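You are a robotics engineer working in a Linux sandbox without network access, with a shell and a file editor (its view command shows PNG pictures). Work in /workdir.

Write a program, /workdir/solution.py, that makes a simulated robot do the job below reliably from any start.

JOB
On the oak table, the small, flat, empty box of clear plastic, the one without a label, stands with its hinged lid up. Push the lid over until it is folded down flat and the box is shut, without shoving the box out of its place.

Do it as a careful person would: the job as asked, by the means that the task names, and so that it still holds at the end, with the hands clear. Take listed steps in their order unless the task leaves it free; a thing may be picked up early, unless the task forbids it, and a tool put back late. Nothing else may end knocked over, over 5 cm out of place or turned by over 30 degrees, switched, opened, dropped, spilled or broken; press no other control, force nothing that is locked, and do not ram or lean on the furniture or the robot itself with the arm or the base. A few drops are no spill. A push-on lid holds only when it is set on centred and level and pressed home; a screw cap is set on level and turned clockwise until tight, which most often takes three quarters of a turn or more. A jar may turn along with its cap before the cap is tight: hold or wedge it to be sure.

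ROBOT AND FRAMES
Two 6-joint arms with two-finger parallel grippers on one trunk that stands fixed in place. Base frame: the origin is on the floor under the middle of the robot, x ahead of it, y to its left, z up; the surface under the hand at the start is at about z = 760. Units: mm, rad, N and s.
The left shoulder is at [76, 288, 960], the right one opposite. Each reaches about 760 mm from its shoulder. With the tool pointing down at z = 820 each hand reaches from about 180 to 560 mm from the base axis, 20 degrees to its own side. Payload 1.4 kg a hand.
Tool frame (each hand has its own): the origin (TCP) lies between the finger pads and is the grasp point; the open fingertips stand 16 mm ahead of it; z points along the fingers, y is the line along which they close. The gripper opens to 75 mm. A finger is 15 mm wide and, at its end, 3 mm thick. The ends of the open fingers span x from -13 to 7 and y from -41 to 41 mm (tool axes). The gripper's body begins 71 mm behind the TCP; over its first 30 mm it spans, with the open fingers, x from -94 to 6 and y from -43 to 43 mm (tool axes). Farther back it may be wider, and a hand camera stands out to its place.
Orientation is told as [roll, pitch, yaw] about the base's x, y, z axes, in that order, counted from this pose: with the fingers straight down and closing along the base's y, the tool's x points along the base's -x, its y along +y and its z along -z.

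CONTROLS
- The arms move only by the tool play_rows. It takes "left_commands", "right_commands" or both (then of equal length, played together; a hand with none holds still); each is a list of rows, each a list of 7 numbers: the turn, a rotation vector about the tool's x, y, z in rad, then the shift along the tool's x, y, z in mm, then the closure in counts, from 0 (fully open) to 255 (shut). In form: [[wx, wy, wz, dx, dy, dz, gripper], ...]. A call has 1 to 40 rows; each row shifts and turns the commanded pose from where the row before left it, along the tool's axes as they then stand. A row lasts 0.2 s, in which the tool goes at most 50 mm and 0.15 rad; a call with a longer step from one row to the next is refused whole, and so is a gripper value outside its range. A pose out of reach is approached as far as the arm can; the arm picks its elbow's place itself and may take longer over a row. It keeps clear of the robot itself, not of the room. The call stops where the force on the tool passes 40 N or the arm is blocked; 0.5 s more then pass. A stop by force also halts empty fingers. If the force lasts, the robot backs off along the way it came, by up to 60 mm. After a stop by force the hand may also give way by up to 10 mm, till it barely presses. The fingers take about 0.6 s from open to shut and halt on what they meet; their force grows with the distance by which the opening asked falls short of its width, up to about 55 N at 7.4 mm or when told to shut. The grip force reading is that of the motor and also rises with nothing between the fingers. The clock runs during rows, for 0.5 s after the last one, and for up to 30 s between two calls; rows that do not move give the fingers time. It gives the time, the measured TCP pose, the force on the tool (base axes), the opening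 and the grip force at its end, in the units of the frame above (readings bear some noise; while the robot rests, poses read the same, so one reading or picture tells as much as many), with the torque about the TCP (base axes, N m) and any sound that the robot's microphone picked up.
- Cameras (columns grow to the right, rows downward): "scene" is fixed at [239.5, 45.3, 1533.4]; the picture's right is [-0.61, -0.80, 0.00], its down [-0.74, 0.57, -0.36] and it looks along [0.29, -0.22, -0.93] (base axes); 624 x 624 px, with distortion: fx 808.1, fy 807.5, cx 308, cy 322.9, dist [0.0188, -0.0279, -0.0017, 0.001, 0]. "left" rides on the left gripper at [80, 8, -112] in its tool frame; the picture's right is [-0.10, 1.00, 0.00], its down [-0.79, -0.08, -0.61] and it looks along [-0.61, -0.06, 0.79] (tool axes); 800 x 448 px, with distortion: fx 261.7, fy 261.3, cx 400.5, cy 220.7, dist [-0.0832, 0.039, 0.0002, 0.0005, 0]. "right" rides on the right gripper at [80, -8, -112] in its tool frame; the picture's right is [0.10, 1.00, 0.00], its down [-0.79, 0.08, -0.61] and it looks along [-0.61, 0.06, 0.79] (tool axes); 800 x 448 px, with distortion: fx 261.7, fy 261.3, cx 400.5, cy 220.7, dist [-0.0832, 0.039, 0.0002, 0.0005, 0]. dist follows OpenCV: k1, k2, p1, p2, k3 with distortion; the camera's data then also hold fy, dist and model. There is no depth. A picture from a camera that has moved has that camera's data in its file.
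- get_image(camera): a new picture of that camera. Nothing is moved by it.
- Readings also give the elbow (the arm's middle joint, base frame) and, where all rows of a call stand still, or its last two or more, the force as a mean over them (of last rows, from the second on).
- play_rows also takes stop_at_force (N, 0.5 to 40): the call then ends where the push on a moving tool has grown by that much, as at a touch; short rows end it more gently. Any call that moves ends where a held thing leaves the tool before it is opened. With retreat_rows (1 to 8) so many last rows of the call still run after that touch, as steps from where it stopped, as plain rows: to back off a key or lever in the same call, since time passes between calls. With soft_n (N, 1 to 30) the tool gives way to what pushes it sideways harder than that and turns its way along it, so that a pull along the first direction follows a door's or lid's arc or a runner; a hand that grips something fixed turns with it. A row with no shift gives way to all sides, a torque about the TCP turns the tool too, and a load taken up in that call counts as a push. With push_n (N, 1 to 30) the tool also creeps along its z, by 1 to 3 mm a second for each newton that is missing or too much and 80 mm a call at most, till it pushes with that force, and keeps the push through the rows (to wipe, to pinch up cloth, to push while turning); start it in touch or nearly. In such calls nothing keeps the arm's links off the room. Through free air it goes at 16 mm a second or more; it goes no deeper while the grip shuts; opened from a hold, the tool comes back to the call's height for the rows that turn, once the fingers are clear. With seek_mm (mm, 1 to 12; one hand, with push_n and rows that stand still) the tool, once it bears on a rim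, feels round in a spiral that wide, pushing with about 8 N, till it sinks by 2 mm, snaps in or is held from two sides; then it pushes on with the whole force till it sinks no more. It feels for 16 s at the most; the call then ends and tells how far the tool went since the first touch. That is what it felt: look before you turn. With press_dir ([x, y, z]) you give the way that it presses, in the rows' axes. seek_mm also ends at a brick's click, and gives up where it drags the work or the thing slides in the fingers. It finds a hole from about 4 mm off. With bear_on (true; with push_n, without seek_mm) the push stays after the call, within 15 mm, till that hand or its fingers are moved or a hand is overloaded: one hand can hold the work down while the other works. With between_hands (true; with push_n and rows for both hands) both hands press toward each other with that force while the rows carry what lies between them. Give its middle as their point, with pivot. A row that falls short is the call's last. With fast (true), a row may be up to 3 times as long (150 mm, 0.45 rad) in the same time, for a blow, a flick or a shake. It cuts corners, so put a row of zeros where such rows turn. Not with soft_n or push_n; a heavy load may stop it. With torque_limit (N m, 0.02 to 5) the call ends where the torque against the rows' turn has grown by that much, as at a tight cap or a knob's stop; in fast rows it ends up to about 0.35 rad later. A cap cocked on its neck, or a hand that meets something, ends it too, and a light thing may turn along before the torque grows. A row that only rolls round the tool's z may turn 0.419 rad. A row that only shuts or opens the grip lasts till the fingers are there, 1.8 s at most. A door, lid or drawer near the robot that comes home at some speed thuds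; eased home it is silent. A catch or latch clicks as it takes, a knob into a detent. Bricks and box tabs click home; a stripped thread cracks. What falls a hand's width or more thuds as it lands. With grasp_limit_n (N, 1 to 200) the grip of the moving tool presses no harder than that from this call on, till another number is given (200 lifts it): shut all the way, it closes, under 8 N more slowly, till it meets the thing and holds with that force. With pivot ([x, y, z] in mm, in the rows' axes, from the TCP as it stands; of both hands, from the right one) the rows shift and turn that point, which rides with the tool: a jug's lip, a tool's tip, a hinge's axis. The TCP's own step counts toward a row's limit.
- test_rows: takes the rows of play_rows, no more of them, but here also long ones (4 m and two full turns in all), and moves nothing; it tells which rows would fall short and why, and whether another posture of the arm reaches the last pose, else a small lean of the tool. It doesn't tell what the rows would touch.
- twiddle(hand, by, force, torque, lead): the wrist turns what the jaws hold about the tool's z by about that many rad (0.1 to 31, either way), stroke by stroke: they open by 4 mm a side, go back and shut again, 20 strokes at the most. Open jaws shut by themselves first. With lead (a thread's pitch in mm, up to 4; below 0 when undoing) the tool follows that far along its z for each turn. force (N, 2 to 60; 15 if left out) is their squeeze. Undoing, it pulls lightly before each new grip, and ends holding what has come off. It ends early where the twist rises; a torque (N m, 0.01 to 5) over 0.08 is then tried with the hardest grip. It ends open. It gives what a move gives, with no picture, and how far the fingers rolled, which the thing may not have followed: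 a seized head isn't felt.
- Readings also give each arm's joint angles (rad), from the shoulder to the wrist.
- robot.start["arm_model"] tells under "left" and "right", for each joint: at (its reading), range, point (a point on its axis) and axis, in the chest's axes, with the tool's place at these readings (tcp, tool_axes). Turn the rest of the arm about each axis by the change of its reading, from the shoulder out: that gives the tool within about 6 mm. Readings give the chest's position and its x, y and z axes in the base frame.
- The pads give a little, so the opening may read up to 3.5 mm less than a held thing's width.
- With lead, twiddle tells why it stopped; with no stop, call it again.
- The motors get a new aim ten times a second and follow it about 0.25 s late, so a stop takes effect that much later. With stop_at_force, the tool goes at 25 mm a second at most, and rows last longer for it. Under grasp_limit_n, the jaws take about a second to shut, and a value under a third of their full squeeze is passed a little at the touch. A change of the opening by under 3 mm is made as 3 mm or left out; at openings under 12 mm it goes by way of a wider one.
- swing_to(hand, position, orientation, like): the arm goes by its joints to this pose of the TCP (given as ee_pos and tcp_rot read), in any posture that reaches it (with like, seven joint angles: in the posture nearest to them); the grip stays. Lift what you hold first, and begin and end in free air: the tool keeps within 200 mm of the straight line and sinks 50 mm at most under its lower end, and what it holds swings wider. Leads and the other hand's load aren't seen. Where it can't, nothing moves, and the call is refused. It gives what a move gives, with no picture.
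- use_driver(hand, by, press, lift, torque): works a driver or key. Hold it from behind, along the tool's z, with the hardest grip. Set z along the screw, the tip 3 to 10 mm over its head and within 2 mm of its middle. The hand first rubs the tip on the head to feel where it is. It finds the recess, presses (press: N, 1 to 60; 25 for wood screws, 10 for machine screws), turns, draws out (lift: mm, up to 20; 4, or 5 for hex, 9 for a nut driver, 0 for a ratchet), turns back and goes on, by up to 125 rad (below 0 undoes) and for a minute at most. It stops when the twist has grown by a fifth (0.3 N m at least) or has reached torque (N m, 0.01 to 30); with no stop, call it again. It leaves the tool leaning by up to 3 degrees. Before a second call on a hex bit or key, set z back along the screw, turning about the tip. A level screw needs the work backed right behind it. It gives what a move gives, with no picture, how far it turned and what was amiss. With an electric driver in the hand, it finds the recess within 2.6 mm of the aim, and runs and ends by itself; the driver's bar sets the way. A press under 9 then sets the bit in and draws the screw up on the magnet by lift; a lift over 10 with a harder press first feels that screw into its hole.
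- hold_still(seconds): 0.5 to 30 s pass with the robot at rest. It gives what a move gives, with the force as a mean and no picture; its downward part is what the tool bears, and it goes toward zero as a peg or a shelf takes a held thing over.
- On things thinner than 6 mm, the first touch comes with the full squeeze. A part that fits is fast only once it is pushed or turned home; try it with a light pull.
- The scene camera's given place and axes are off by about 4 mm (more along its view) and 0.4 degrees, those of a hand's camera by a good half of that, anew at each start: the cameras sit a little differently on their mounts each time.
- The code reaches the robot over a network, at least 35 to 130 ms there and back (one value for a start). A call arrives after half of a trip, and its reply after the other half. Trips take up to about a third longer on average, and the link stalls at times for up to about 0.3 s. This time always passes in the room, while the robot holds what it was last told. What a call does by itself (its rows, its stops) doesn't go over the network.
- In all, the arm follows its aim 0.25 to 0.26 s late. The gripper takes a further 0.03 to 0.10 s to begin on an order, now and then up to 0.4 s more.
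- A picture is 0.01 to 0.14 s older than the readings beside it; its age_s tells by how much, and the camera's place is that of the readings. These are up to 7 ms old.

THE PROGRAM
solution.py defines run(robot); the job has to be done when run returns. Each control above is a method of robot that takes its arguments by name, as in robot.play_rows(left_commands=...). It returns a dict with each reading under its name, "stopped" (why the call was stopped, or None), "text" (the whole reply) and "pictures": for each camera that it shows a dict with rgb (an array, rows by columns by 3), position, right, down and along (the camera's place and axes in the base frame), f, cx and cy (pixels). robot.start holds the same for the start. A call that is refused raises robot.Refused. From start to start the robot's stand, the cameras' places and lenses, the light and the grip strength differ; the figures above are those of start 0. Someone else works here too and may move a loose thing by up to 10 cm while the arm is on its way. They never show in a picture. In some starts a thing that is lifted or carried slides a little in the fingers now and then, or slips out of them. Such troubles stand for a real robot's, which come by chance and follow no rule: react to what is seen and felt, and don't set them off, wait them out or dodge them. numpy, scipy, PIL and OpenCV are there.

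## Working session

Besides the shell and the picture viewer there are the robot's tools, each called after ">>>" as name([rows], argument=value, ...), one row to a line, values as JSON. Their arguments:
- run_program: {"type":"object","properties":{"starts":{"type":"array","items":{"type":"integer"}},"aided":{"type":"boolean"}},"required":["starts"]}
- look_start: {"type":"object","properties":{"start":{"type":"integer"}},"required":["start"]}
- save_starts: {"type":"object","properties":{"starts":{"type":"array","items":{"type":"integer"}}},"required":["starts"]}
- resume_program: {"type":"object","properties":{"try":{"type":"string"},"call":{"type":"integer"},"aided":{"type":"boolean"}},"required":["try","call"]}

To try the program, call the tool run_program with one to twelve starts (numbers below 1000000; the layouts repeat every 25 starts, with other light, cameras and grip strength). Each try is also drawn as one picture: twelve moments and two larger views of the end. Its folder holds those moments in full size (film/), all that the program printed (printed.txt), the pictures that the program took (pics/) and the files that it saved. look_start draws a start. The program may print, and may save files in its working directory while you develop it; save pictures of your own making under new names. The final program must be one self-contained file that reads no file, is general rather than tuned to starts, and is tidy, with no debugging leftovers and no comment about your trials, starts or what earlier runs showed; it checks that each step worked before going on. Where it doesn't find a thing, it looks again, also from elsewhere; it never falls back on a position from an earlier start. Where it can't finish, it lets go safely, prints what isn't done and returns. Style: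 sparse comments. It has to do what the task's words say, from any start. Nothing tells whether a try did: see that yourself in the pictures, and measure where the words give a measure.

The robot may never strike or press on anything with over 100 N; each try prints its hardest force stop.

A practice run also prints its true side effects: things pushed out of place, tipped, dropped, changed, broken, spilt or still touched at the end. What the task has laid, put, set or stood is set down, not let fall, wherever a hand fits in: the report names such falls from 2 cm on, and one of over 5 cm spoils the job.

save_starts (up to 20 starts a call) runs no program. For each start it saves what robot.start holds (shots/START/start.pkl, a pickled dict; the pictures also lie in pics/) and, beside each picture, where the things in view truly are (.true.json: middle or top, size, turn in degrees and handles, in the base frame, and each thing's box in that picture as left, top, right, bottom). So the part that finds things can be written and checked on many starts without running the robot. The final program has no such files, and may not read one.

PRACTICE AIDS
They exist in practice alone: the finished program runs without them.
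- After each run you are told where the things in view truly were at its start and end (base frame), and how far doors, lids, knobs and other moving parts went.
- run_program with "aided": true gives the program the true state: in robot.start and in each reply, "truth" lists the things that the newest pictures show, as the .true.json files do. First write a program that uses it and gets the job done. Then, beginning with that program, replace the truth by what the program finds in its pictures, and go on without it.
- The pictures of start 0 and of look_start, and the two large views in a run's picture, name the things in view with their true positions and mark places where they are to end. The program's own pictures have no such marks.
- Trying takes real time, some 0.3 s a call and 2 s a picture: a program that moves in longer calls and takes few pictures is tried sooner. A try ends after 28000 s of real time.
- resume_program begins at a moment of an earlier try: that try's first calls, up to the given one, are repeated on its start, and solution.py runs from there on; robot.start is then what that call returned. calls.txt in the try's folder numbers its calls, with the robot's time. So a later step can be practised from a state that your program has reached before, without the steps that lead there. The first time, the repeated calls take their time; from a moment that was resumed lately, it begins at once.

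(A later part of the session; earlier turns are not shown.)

View /workdir/m1.png

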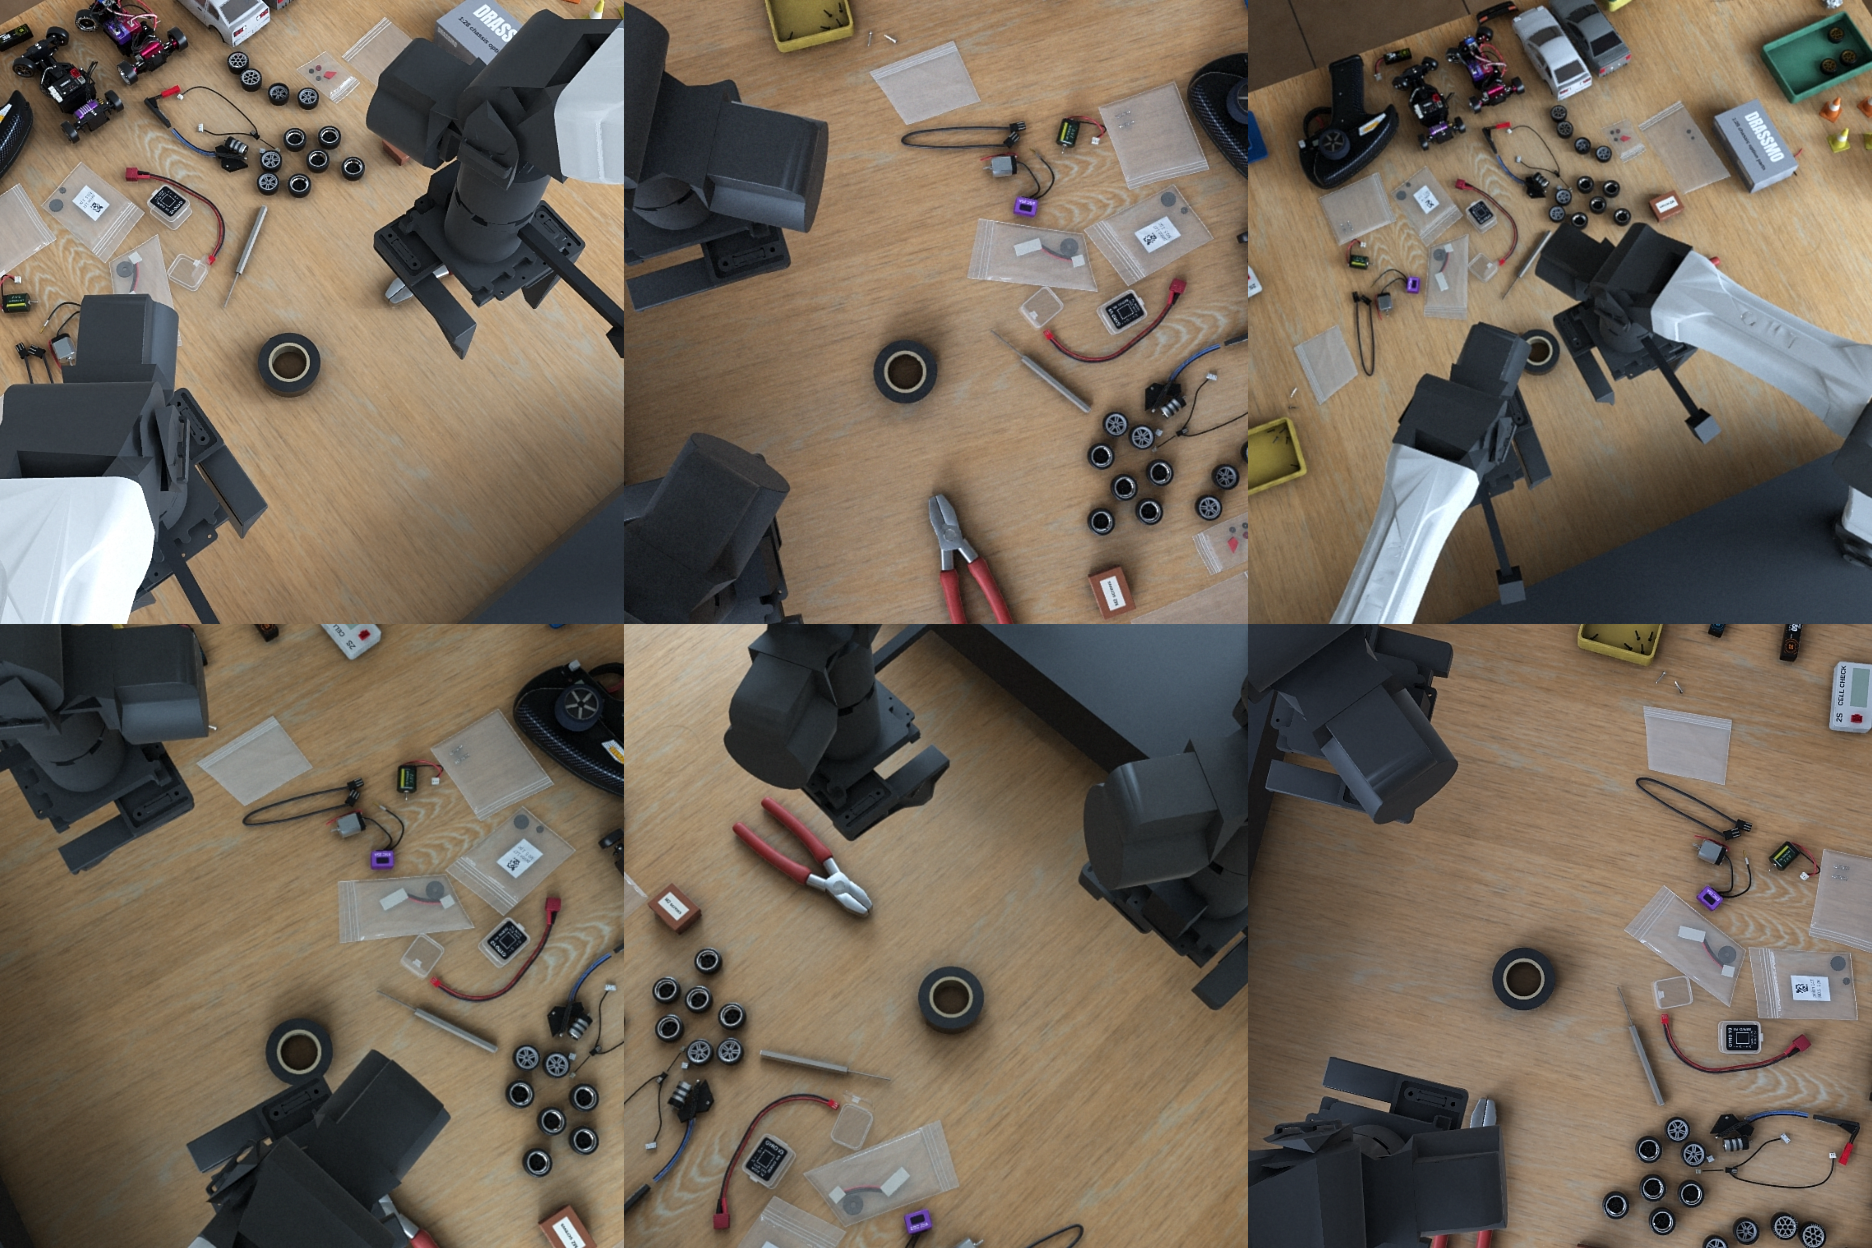

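```bash
cd /workdir; cat > zoom.py <<'E'
import pickle,json,glob,numpy as np,cv2
out=[]
for i in range(40):
    s=pickle.load(open(f'shots/{i}/start.pkl','rb'))
    t=[t for t in json.load(open(f'shots/{i}/pics/000_scene.true.json'))['things'] if t['name']=='flat parts box lid'][0]
    b=t['box']; cx=(b[0]+b[2])//2; cy=(b[1]+b[3])//2
    im=s['pictures']['scene']['rgb'][...,::-1]
    c=cv2.resize(im[cy-50:cy+50,cx-50:cx+50],None,fx=3.8,fy=3.8,interpolation=cv2.INTER_CUBIC)
    cv2.putText(c,str(i),(5,20),0,0.7,(0,255,0),2)
    out.append(c)
cv2.imwrite('m1.png',np.vstack([np.hstack(out[k*5:k*5+5]) for k in range(4)]))
cv2.imwrite('m2.png',np.vstack([np.hstack(out[k*5:k*5+5]) for k in range(4,8)]))
E
python3 zoom.py
```

```text
(no output)
```

View /workdir/m1.png

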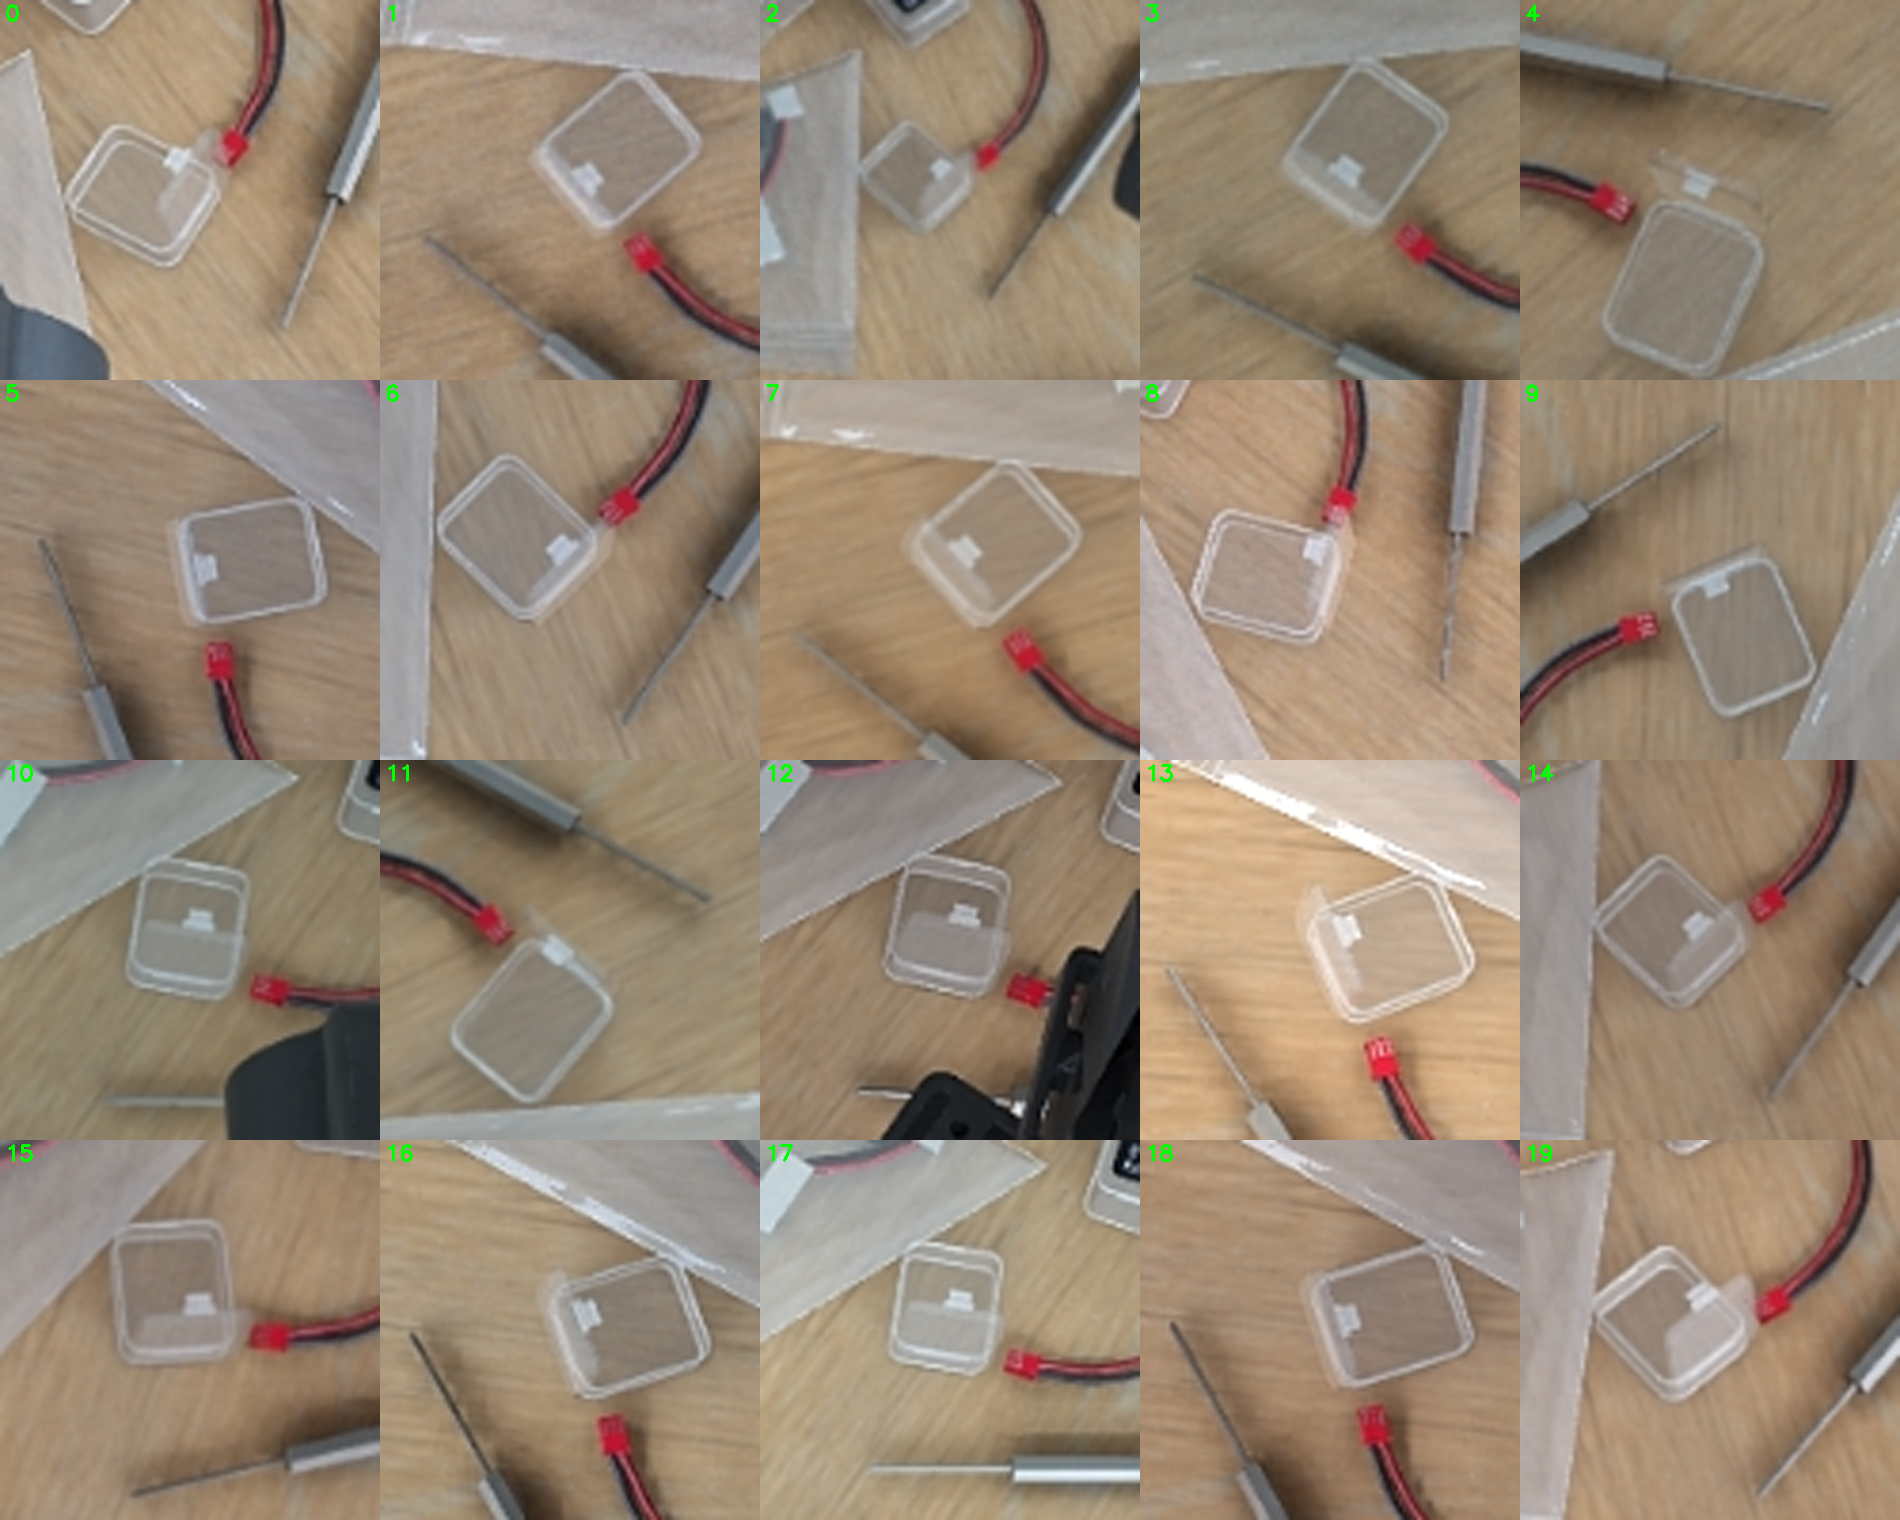

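```bash
cd /workdir; cat > kin.py <<'E'
import pickle,numpy as np
from scipy.spatial.transform import Rotation as Ro
from scipy.optimize import least_squares
R0=np.diag([-1.,1,-1])
def fk(m,q):
    R=np.array(m['tool_axes']).T; p=np.array(m['tcp'],float)
    for j in range(6,-1,-1):
        a=np.array(m['axis'][j]); 
        if not a.any(): continue
        T=Ro.from_rotvec(a/np.linalg.norm(a)*(q[j]-m['at'][j])).as_matrix(); c=np.array(m['point'][j])
        p=c+T@(p-c); R=T@R
    return p+[0,0,960],R
def ori(yaw,lean): return Ro.from_euler('xyz',[0,-lean,yaw]).as_matrix()@R0
def ik(m,p,R):
    idx=[0,1,3,4,5,6]; rg=np.array(m['range'])[idx]
    def f(x):
        q=np.zeros(7);q[idx]=x; a,B=fk(m,q); return np.r_[a-p,200*Ro.from_matrix(B@R.T).as_rotvec()]
    r=least_squares(f,np.array(m['at'])[idx],bounds=(rg[:,0],rg[:,1])); return r.x,np.linalg.norm(r.fun)
if __name__=='__main__':
    np.set_printoptions(precision=2,suppress=True)
    s=pickle.load(open('shots/0/start.pkl','rb'))
    for h in ('right','left'):
      for y in (-60,40):
        for lean in (10,15,20,25,30,35,40):
          print(h,y,lean,*[ik(s['arm_model'][h],np.array([x,y,z]),ori(np.radians(24),np.radians(lean))) for x,z in((605,785),(605,850))])
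E
python3 kin.py; python3 -c "
import cv2
im=cv2.imread('shots/3/pics/000_right.png'); cv2.imwrite('m1.png',cv2.resize(im,None,fx=2,fy=2,interpolation=cv2.INTER_CUBIC))"
```

```text
right -60 10 (array([ 0.41,  1.45,  0.24,  1.12,  1.57, -0.  ]), np.float64(41.31877114460387)) (array([ 0.41,  1.33,  0.24,  1.21,  1.57, -0.  ]), np.float64(48.757804156774064))
right -60 15 (array([ 0.41,  1.45,  0.24,  1.08,  1.57, -0.  ]), np.float64(27.82214377963257)) (array([ 0.41,  1.33,  0.24,  1.17,  1.57, -0.  ]), np.float64(35.25940246073468))
right -60 20 (array([ 0.41,  1.45,  0.24,  1.05,  1.57, -0.  ]), np.float64(14.338575304599335)) (array([ 0.41,  1.33,  0.24,  1.14,  1.57, -0.  ]), np.float64(21.75652720738223))
right -60 25 (array([ 0.41,  1.45,  0.24,  1.01,  1.57, -0.  ]), np.float64(0.875754712813363)) (array([ 0.41,  1.33,  0.24,  1.1 ,  1.57, -0.  ]), np.float64(8.255795459325272))
right -60 30 (array([ 0.41,  1.19,  0.79,  0.64,  1.57, -0.  ]), np.float64(1.2813729187992407e-13)) (array([ 0.41,  1.16,  0.6 ,  0.86,  1.57, -0.  ]), np.float64(2.313727555456153e-13))
right -60 35 (array([ 0.41,  1.08,  1.03,  0.41,  1.57, -0.  ]), np.float64(4.300131594601136e-14)) (array([ 0.41,  1.01,  0.92,  0.61,  1.57, -0.  ]), np.float64(2.2945548309087466e-11))
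right -60 40 (array([ 0.41,  1.01,  1.21,  0.22,  1.57, -0.  ]), np.float64(2.6116828637993273e-13)) (array([ 0.41,  0.92,  1.13,  0.4 ,  1.57, -0.  ]), np.float64(1.2945670581295142e-13))
right 40 10 (array([0.55, 1.46, 0.24, 0.99, 1.59, 0.13]), np.float64(70.87560526321974)) (array([0.55, 1.35, 0.24, 1.08, 1.59, 0.13]), np.float64(77.64950994587))
right 40 15 (array([0.56, 1.46, 0.24, 0.96, 1.61, 0.13]), np.float64(57.581647002311)) (array([0.56, 1.35, 0.24, 1.04, 1.61, 0.13]), np.float64(64.29321259323629))
right 40 20 (array([0.56, 1.47, 0.24, 0.92, 1.62, 0.13]), np.float64(44.3317814007696)) (array([0.56, 1.35, 0.24, 1.01, 1.62, 0.13]), np.float64(50.959584197260924))
right 40 25 (array([0.56, 1.47, 0.24, 0.88, 1.63, 0.13]), np.float64(31.137475336923536)) (array([0.56, 1.36, 0.24, 0.97, 1.63, 0.13]), np.float64(37.65790260932756))
right 40 30 (array([0.57, 1.48, 0.24, 0.84, 1.64, 0.13]), np.float64(18.011864477211056)) (array([0.57, 1.36, 0.24, 0.93, 1.64, 0.12]), np.float64(24.39840568017698))
right 40 35 (array([0.57, 1.48, 0.24, 0.79, 1.66, 0.12]), np.float64(4.970326854275221)) (array([0.57, 1.36, 0.24, 0.89, 1.66, 0.12]), np.float64(11.19263944129315))
right 40 40 (array([0.58, 1.29, 0.67, 0.49, 1.67, 0.12]), np.float64(1.6363764816216195e-13)) (array([0.58, 1.26, 0.46, 0.73, 1.67, 0.12]), np.float64(1.775713021672592e-11))
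left -60 10 (array([0.56, 1.47, 0.24, 1.04, 1.72, 0.98]), np.float64(77.00385602165964)) (array([0.56, 1.35, 0.24, 1.13, 1.71, 0.98]), np.float64(83.64765443530601))
left -60 15 (array([0.58, 1.47, 0.24, 1.02, 1.79, 0.97]), np.float64(69.62417465831601)) (array([0.58, 1.35, 0.24, 1.11, 1.79, 0.97]), np.float64(76.23829177773196))
left -60 20 (array([0.6 , 1.47, 0.24, 1.  , 1.86, 0.96]), np.float64(62.37947894719173)) (array([0.6 , 1.36, 0.24, 1.08, 1.86, 0.95]), np.float64(68.88834501638648))
left -60 25 (array([0.62, 1.47, 0.24, 0.97, 1.93, 0.95]), np.float64(55.29578456712437)) (array([0.62, 1.36, 0.24, 1.06, 1.94, 0.94]), np.float64(61.62068953211852))
left -60 30 (array([0.64, 1.48, 0.24, 0.94, 2.01, 0.94]), np.float64(48.39748384555468)) (array([0.64, 1.37, 0.24, 1.03, 2.01, 0.93]), np.float64(54.4563221544853))
left -60 35 (array([0.66, 1.49, 0.24, 0.91, 2.09, 0.93]), np.float64(41.70644401603076)) (array([0.66, 1.37, 0.24, 1.  , 2.09, 0.92]), np.float64(47.41361859210937))
left -60 40 (array([0.68, 1.5 , 0.24, 0.88, 2.16, 0.91]), np.float64(35.2406698849466)) (array([0.68, 1.38, 0.24, 0.96, 2.17, 0.9 ]), np.float64(40.50719769707165))
left 40 10 (array([0.43, 1.45, 0.24, 1.16, 1.7 , 0.84]), np.float64(45.99608567703877)) (array([0.43, 1.33, 0.24, 1.25, 1.7 , 0.84]), np.float64(53.35897658687453))
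left 40 15 (array([0.44, 1.45, 0.24, 1.13, 1.77, 0.84]), np.float64(37.148650174393936)) (array([0.44, 1.33, 0.24, 1.22, 1.77, 0.84]), np.float64(44.51520856203007))
left 40 20 (array([0.46, 1.45, 0.24, 1.11, 1.84, 0.84]), np.float64(28.44457442621266)) (array([0.46, 1.33, 0.24, 1.2 , 1.84, 0.83]), np.float64(35.74628488758448))
left 40 25 (array([0.48, 1.45, 0.24, 1.09, 1.91, 0.84]), np.float64(19.915438447588517)) (array([0.48, 1.33, 0.24, 1.17, 1.91, 0.83]), np.float64(27.079489887157152))
left 40 30 (array([0.5 , 1.46, 0.24, 1.06, 1.98, 0.84]), np.float64(11.593779647218671)) (array([0.5 , 1.34, 0.24, 1.15, 1.98, 0.83]), np.float64(18.542422035887643))
left 40 35 (array([0.52, 1.47, 0.24, 1.03, 2.05, 0.84]), np.float64(3.5126333528366223)) (array([0.52, 1.35, 0.24, 1.12, 2.05, 0.83]), np.float64(10.162723702304703))
left 40 40 (array([0.54, 1.32, 0.57, 0.81, 2.13, 0.83]), np.float64(9.665546563337065e-12)) (array([0.54, 1.35, 0.24, 1.09, 2.13, 0.83]), np.float64(1.9674725143352243))
```

View /workdir/m1.png

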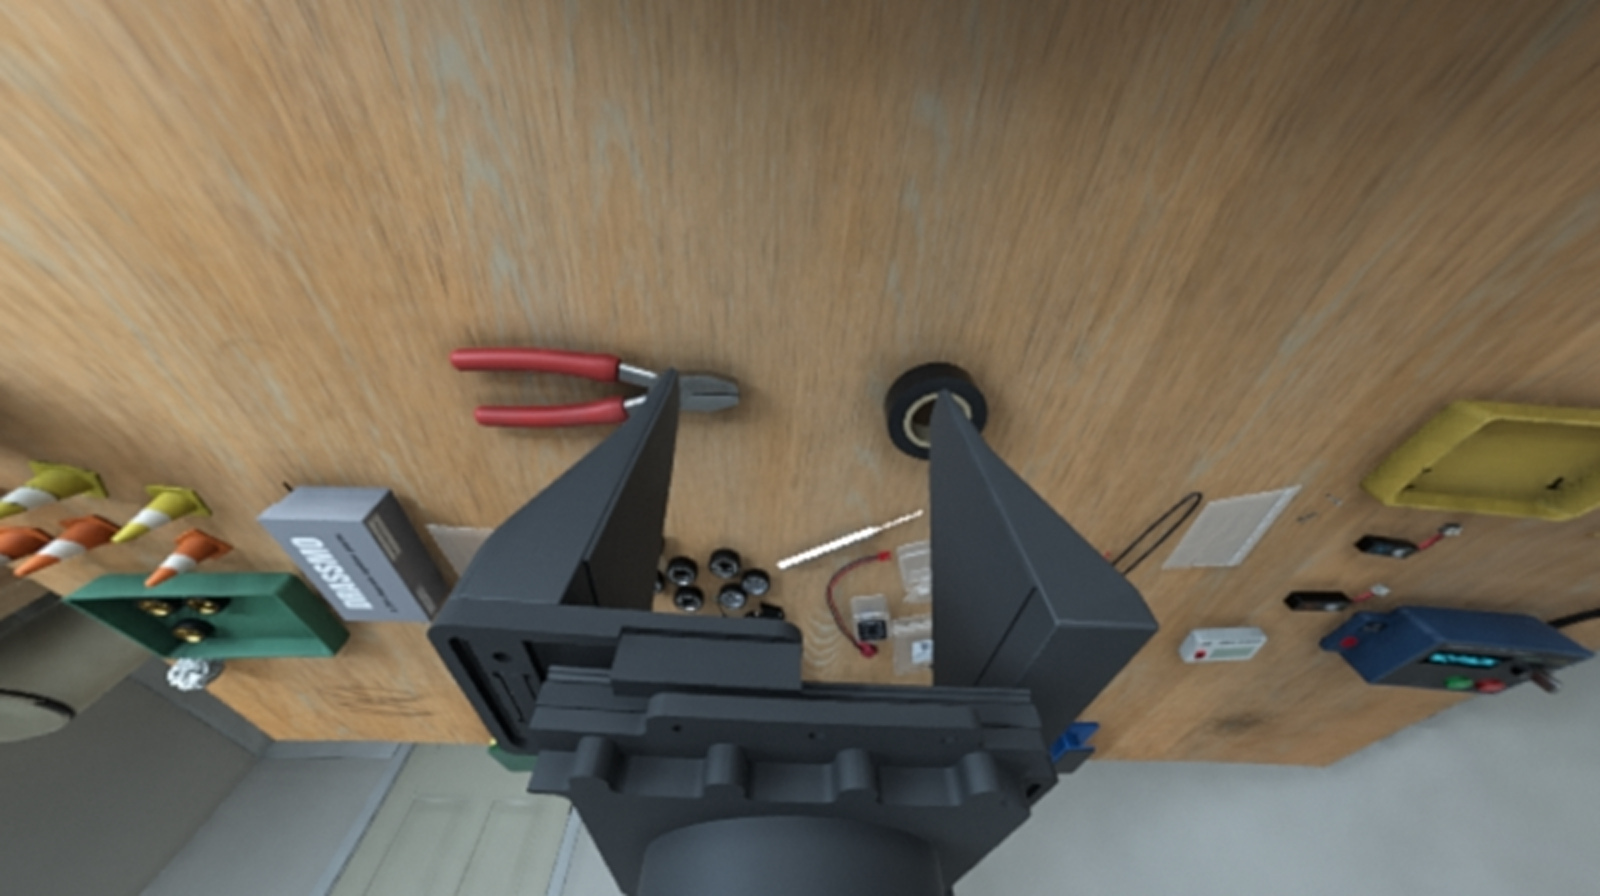

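```bash
cd /workdir; cat > kin2.py <<'E'
from kin import *
np.set_printoptions(precision=2,suppress=True)
s=pickle.load(open('shots/0/start.pkl','rb'))
def ori2(head,lean,yaw):
    ax=np.array([np.sin(head),-np.cos(head),0])
    return Ro.from_rotvec(ax*lean).as_matrix()@Ro.from_euler('z',yaw).as_matrix()@R0
for h,sy in (('right',-300),('left',300)):
  for y in (-60,-10,40):
    for yaw in (-66,114):
      for lean in (15,20,25,30,35):
        head=np.arctan2(y-sy,545)
        x,e=ik(s['arm_model'][h],np.array([605,y,790]),ori2(head,np.radians(lean),np.radians(yaw)))
        print(h,y,yaw,lean,x,round(e,1))
E
python3 kin2.py
cat > solution.py <<'E'
import numpy as np, pickle
from scipy.spatial.transform import Rotation as Ro
R0=np.diag([-1.,1,-1])
np.set_printoptions(precision=2,suppress=True)
def ori2(head,lean,yaw):
    ax=np.array([np.sin(head),-np.cos(head),0])
    return Ro.from_rotvec(ax*lean).as_matrix()@Ro.from_euler('z',yaw).as_matrix()@R0
LOG=[]
class Arm:
    def __init__(s,robot,h):
        s.r=robot;s.h=h;s.read(robot.start);s.p=s.mp.copy();s.R=s.mR.copy();s.g=0
    def read(s,o):
        s.mp=np.array(o[s.h+'_ee_pos']);s.mR=Ro.from_euler('xyz',o[s.h+'_tcp_rot']).as_matrix()@R0
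    def go(s,p,R=None,step=30,g=None,hold=0,**kw):
        R=s.R if R is None else R
        if g is not None: s.g=g
        w=Ro.from_matrix(s.R.T@R).as_rotvec();d=np.array(p)-s.p
        n=int(max(1,np.ceil(np.linalg.norm(w)/0.12),np.ceil(np.linalg.norm(d)/step)))
        rows=[]
        for i in range(n):
            rows.append([*(w/n),*(s.R.T@d/n),s.g]); s.R=s.R@Ro.from_rotvec(w/n).as_matrix()
        rows+=[[0]*6+[s.g]]*hold
        s.p=np.array(p,float)
        o=s.r.play_rows(**{s.h+'_commands':[[float(x) for x in r] for r in rows]},**kw); s.read(o)
        print(o['time_s'],s.h,'cmd',s.p,'err',s.mp-s.p,np.degrees(Ro.from_matrix(s.mR@s.R.T).as_rotvec()),'F',o[s.h+'_ft_force'],o['stopped'],list(o['pictures']))
        return o
def tr(o):
    for t in o.get('truth',[]):
        if t['name'].startswith('flat parts'): print('     ',{k:v for k,v in t.items() if k in('name','centre','now','pivot','yaw','tilt')})
def run(robot):
    def shot(c):
        o=robot.get_image(camera=c); tr(o); LOG.append(o); return o
    lid=[t for t in robot.start['truth'] if t['name']=='flat parts box lid'][0]
    H=np.array(lid['pivot']); u=np.array([np.cos(.42),np.sin(.42),0]); z=np.array([0,0,1.])
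    L=Arm(robot,'left');A=Arm(robot,'right')
    o=L.go([280,280,980]); print(o['text'])
    A.go([280,-280,980]); A.go(A.p); A.go(A.p)
    shot('scene')
    R=ori2(.45,np.radians(30),np.radians(-66))
    A.go(H-u*60+z*130,R); shot('right')
    A.go(H-u*40+z*80,R,g=255); shot('right'); shot('scene')
    A.go(H-u*35+z*45,R,step=10); shot('right')
    for a,b in [(-25,45),(-15,45),(-10,45),(-5,45),(0,45),(5,42),(10,38),(14,32),(16,26),(16,20),(16,16),(16,12)]:
        o=A.go(H+u*a+z*b,R,step=3); shot('right')
    print(o['text'])
    A.go(H+z*60,R,step=10); shot('right')
    A.go(H-u*150+z*130,R); shot('scene')
    pickle.dump(LOG,open('log.pkl','wb'))
E
```

```text
right -60 -66 15 [0.34 1.45 0.24 1.18 1.55 1.49] 1.8
right -60 -66 20 [0.33 1.2  0.77 0.83 1.54 1.49] 0.0
right -60 -66 25 [0.33 1.09 1.01 0.6  1.54 1.49] 0.0
right -60 -66 30 [0.33 1.02 1.19 0.41 1.53 1.49] 0.0
right -60 -66 35 [0.33 0.98 1.34 0.22 1.52 1.49] 0.0
right -60 114 15 [ 0.49  1.45  0.24  1.18  1.59 -1.5 ] 1.7
right -60 114 20 [ 0.5   1.2   0.77  0.82  1.6  -1.5 ] 0.0
right -60 114 25 [ 0.5   1.09  1.01  0.6   1.61 -1.5 ] 0.0
right -60 114 30 [ 0.5   1.02  1.19  0.4   1.61 -1.5 ] 0.0
right -60 114 35 [ 0.5   0.98  1.34  0.22  1.62 -1.5 ] 0.0
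right -10 -66 15 [0.41 1.46 0.24 1.13 1.55 1.58] 13.6
right -10 -66 20 [0.41 1.46 0.24 1.09 1.54 1.57] 0.5
right -10 -66 25 [0.41 1.21 0.79 0.71 1.54 1.57] 0.0
right -10 -66 30 [0.41 1.12 1.02 0.49 1.53 1.57] 0.0
right -10 -66 35 [0.4  1.06 1.19 0.29 1.52 1.57] 0.0
right -10 114 15 [ 0.56  1.46  0.24  1.11  1.59 -1.44] 17.5
right -10 114 20 [ 0.57  1.46  0.24  1.07  1.6  -1.43] 4.4
right -10 114 25 [ 0.57  1.25  0.69  0.76  1.6  -1.43] 0.0
right -10 114 30 [ 0.57  1.14  0.96  0.52  1.61 -1.43] 0.0
right -10 114 35 [ 0.57  1.07  1.14  0.32  1.62 -1.43] 0.0
right 40 -66 15 [0.49 1.47 0.24 1.06 1.56 1.66] 27.7
right 40 -66 20 [0.48 1.48 0.24 1.02 1.55 1.65] 14.7
right 40 -66 25 [0.48 1.48 0.24 0.97 1.54 1.64] 1.9
right 40 -66 30 [0.48 1.26 0.74 0.62 1.53 1.64] 0.0
right 40 -66 35 [0.48 1.16 0.97 0.39 1.52 1.64] 0.0
right 40 114 15 [ 0.63  1.47  0.24  1.04  1.58 -1.39] 35.3
right 40 114 20 [ 0.63  1.47  0.24  1.    1.59 -1.38] 22.3
right 40 114 25 [ 0.63  1.48  0.24  0.95  1.6  -1.37] 9.4
right 40 114 30 [ 0.63  1.35  0.52  0.74  1.61 -1.37] 0.0
right 40 114 35 [ 0.64  1.21  0.85  0.47  1.62 -1.37] 0.0
left -60 -66 15 [ 0.62  1.46  0.24  0.95  1.57 -0.56] 60.7
left -60 -66 20 [ 0.62  1.47  0.24  0.91  1.58 -0.55] 47.4
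left -60 -66 25 [ 0.62  1.47  0.24  0.86  1.58 -0.55] 34.2
left -60 -66 30 [ 0.62  1.48  0.24  0.82  1.59 -0.54] 21.1
left -60 -66 35 [ 0.62  1.48  0.24  0.78  1.59 -0.54] 8.1
left -60 114 15 [0.45 1.49 0.24 1.09 1.45 2.06] 87.7
left -60 114 20 [0.45 1.49 0.24 1.04 1.43 2.06] 84.8
left -60 114 25 [0.45 1.5  0.24 1.   1.41 2.06] 83.8
left -60 114 30 [0.44 1.31 0.67 0.69 1.39 2.06] 84.1
left -60 114 35 [0.44 1.22 0.9  0.47 1.38 2.06] 84.8
left -10 -66 15 [ 0.56  1.45  0.24  1.02  1.58 -0.61] 43.0
left -10 -66 20 [ 0.56  1.46  0.24  0.98  1.58 -0.61] 29.7
left -10 -66 25 [ 0.56  1.46  0.24  0.94  1.59 -0.6 ] 16.4
left -10 -66 30 [ 0.56  1.46  0.24  0.9   1.59 -0.6 ] 3.2
left -10 -66 35 [ 0.56  1.24  0.73  0.57  1.6  -0.6 ] 0.0
left -10 114 15 [0.39 1.47 0.24 1.16 1.45 2.06] 70.8
left -10 114 20 [0.39 1.35 0.52 0.96 1.43 2.06] 70.3
left -10 114 25 [0.38 1.2  0.84 0.7  1.42 2.06] 70.5
left -10 114 30 [0.38 1.13 1.04 0.5  1.41 2.06] 70.9
left -10 114 35 [0.38 1.08 1.18 0.31 1.4  2.06] 71.5
left 40 -66 15 [ 0.49  1.45  0.24  1.09  1.58 -0.67] 27.3
left 40 -66 20 [ 0.49  1.45  0.24  1.05  1.59 -0.67] 13.9
left 40 -66 25 [ 0.5   1.45  0.24  1.01  1.59 -0.66] 0.6
left 40 -66 30 [ 0.5   1.19  0.79  0.63  1.6  -0.66] 0.0
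left 40 -66 35 [ 0.5   1.09  1.03  0.41  1.6  -0.66] 0.0
left 40 114 15 [0.32 1.27 0.64 0.99 1.46 2.06] 56.2
left 40 114 20 [0.32 1.14 0.92 0.75 1.45 2.06] 56.2
left 40 114 25 [0.32 1.07 1.11 0.55 1.44 2.06] 56.4
left 40 114 30 [0.31 1.02 1.26 0.37 1.43 2.06] 56.8
left 40 114 35 [0.31 0.98 1.38 0.2  1.42 2.06] 57.4
```

>>> run_program(starts=[0], aided=true)

```text
start 0: the program ran to its end; ended at 29 s after 40 calls; force stops 0; side effects: none; picture: runs/003_start0/film.png
truly, at the start (base frame, mm): flat parts box lid middle [575.0, -75.0, 789.0], turned to 90.0 degrees (shut 0.0, open 170.0); pliers middle [453.0, -299.0, 768.0], turned 94.0 degrees; insulating tape middle [445.0, -90.0, 769.0], turned 90.0 degrees; servo extension lead middle [559.0, 123.0, 761.0]; corner zip bag middle [545.0, 185.0, 761.0], turned 90.0 degrees; deep-dish wheel middle [586.0, -283.0, 765.0], turned 100.0 degrees; silver hex driver middle [574.0, -126.0, 763.0], turned 90.0 degrees; parts tray middle [455.0, 320.0, 770.0], turned 88.0 degrees; silver can motor middle [597.0, 80.0, 767.0], turned -10.0 degrees; brown screw carton lid middle [575.0, -348.0, 773.0], turned 93.0 degrees; deep-dish wheel middle [605.0, -223.0, 765.0], turned -11.0 degrees; bare-ended red wire middle [598.0, 92.0, 762.0]; brown screw carton middle [575.0, -348.0, 768.0], turned 93.0 degrees; purple speed controller middle [606.0, 34.0, 765.0], turned 62.0 degrees; deep-dish wheel middle [617.0, -258.0, 765.0], turned -48.0 degrees; small red plug middle [591.0, -94.0, 762.0], turned 105.0 degrees
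truly, at the end (base frame, mm): flat parts box lid middle [593.0, -67.0, 773.0], turned to -0.0 degrees (shut 0.0, open 170.0); insulating tape middle [445.0, -90.0, 769.0], turned 90.0 degrees; silver hex driver middle [574.0, -126.0, 763.0], turned 90.0 degrees; small red plug middle [591.0, -94.0, 762.0], turned 105.0 degrees; flat parts box middle [593.0, -67.0, 765.0], turned 115.0 degrees; pliers middle [453.0, -299.0, 768.0], turned 94.0 degrees; deep-dish wheel middle [605.0, -223.0, 765.0], turned -11.0 degrees; grey-spoked wheel middle [628.0, -197.0, 764.0], turned 63.0 degrees; deep-dish wheel middle [586.0, -283.0, 765.0], turned 100.0 degrees; fan bag middle [594.0, -14.0, 762.0], turned 91.0 degrees; black charge lead middle [651.0, -121.0, 761.0]; red charge lead middle [652.0, -119.0, 761.0]; deep-dish wheel middle [617.0, -258.0, 765.0], turned -48.0 degrees; labelled parts box lid middle [666.0, -94.0, 781.0], turned to -0.0 degrees (shut 0.0, open 170.0); small cooling fan middle [617.0, -16.0, 762.0], turned 91.0 degrees; grey-spoked wheel middle [649.0, -217.0, 764.0], turned 26.0 degrees
truly, parts that move: flat parts box lid turns from 0 (shut) to 170 (open) degrees: 90 at the start, -0 to 90 on the way, -0 at the end; labelled parts box lid turns from 0 (shut) to 170 (open) degrees: -0 at the start, -0 to -0 on the way, -0 at the end
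me': 'flat parts box lid', 'centre': [592.0, -67.0, 777.0], 'pivot': [577.0, -74.0, 771.0], 'now': 12.4}
      {'name': 'flat parts box', 'centre': [593.0, -67.0, 765.0], 'yaw': 115.0, 'tilt': 0}
22.6 right cmd [590.61 -67.48 791.  ] err [-0.41  0.18  5.4 ] [ 0.17 -0.03  0.44] F [-5.8, -2.3, 2.0] None []
      {'name': 'flat parts box lid', 'centre': [593.0, -67.0, 773.0], 'pivot': [577.0, -74.0, 771.0], 'now': -0.0}
      {'name': 'flat parts box', 'centre': [593.0, -66.0, 765.0], 'yaw': 114.0, 'tilt': 0}
23.6 right cmd [590.61 -67.48 787.  ] err [1.59 0.28 8.9 ] [ 0.27 -0.54  0.43] F [-6.9, -2.7, 2.9] None []
      {'name': 'flat parts box lid', 'centre': [595.0, -66.0, 773.0], 'pivot': [579.0, -73.0, 771.0], 'now': -0.0}
      {'name': 'flat parts box', 'centre': [595.0, -66.0, 765.0], 'yaw': 114.0, 'tilt': 0}
24.7 right cmd [590.61 -67.48 783.  ] err [ 3.59  1.38 13.1 ] [ 0.49 -1.01  0.43] F [-2.3, -0.6, 2.6] None []
      {'name': 'flat parts box lid', 'centre': [597.0, -65.0, 773.0], 'pivot': [581.0, -73.0, 771.0], 'now': -0.0}
      {'name': 'flat parts box', 'centre': [597.0, -65.0, 765.0], 'yaw': 115.0, 'tilt': 0}
time_s: 24.7
left_ee_pos: [280.5, 277.6, 979.9]
left_tcp_rot: [0.0, -0.003, -0.002]
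left_ft_force: [2.1, -1.0, 0.4]
left_torque: [0.05, -0.06, 0.06]
left_width: 74.9
left_grasp_force: 0.0
left_joint angles: [0.086, -0.03, 0.0, 1.854, 1.312, 1.571, 0.084]
left_elbow: [72.0, 299.1, 1224.1]
right_ee_pos: [594.2, -66.1, 796.1]
right_tcp_rot: [0.543, 0.016, -1.14]
right_ft_force: [-2.3, -0.6, 2.6]
right_torque: [0.01, 0.06, 0.06]
right_width: 0.0
right_grasp_force: 37.3
right_joint angles: [0.318, 0.956, 0.0, 1.311, 0.337, 1.499, 1.482]
right_elbow: [284.1, -226.0, 1111.9]
right joints allow a turn about the tool's z of: [0.524, -3.665]
chest position: [0.0, 0.1, 959.9]
chest axes: [[1.0, 0.0, 0.0], [0.0, 1.0, 0.0], [0.0, 0.0, 1.0]]
26.6 right cmd [576. -74. 831.] err [ 0.5  1.2 -5.5] [-0.05  0.32  0.28] F [5.0, 1.3, -1.3] None []
      {'name': 'flat parts box lid', 'centre': [593.0, -67.0, 773.0], 'pivot': [577.0, -74.0, 771.0], 'now': -0.0}
      {'name': 'flat parts box', 'centre': [593.0, -67.0, 765.0], 'yaw': 115.0, 'tilt': 0}
28.4 right cmd [ 439.04 -135.16  901.  ] err [3.96 1.96 0.7 ] [-0.32 -0.06 -0.13] F [4.8, 1.7, -0.3] None []
      {'name': 'flat parts box lid', 'centre': [593.0, -67.0, 773.0], 'pivot': [577.0, -74.0, 771.0], 'now': -0.0}
      {'name': 'flat parts box', 'centre': [593.0, -67.0, 765.0], 'yaw': 115.0, 'tilt': 0}
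```

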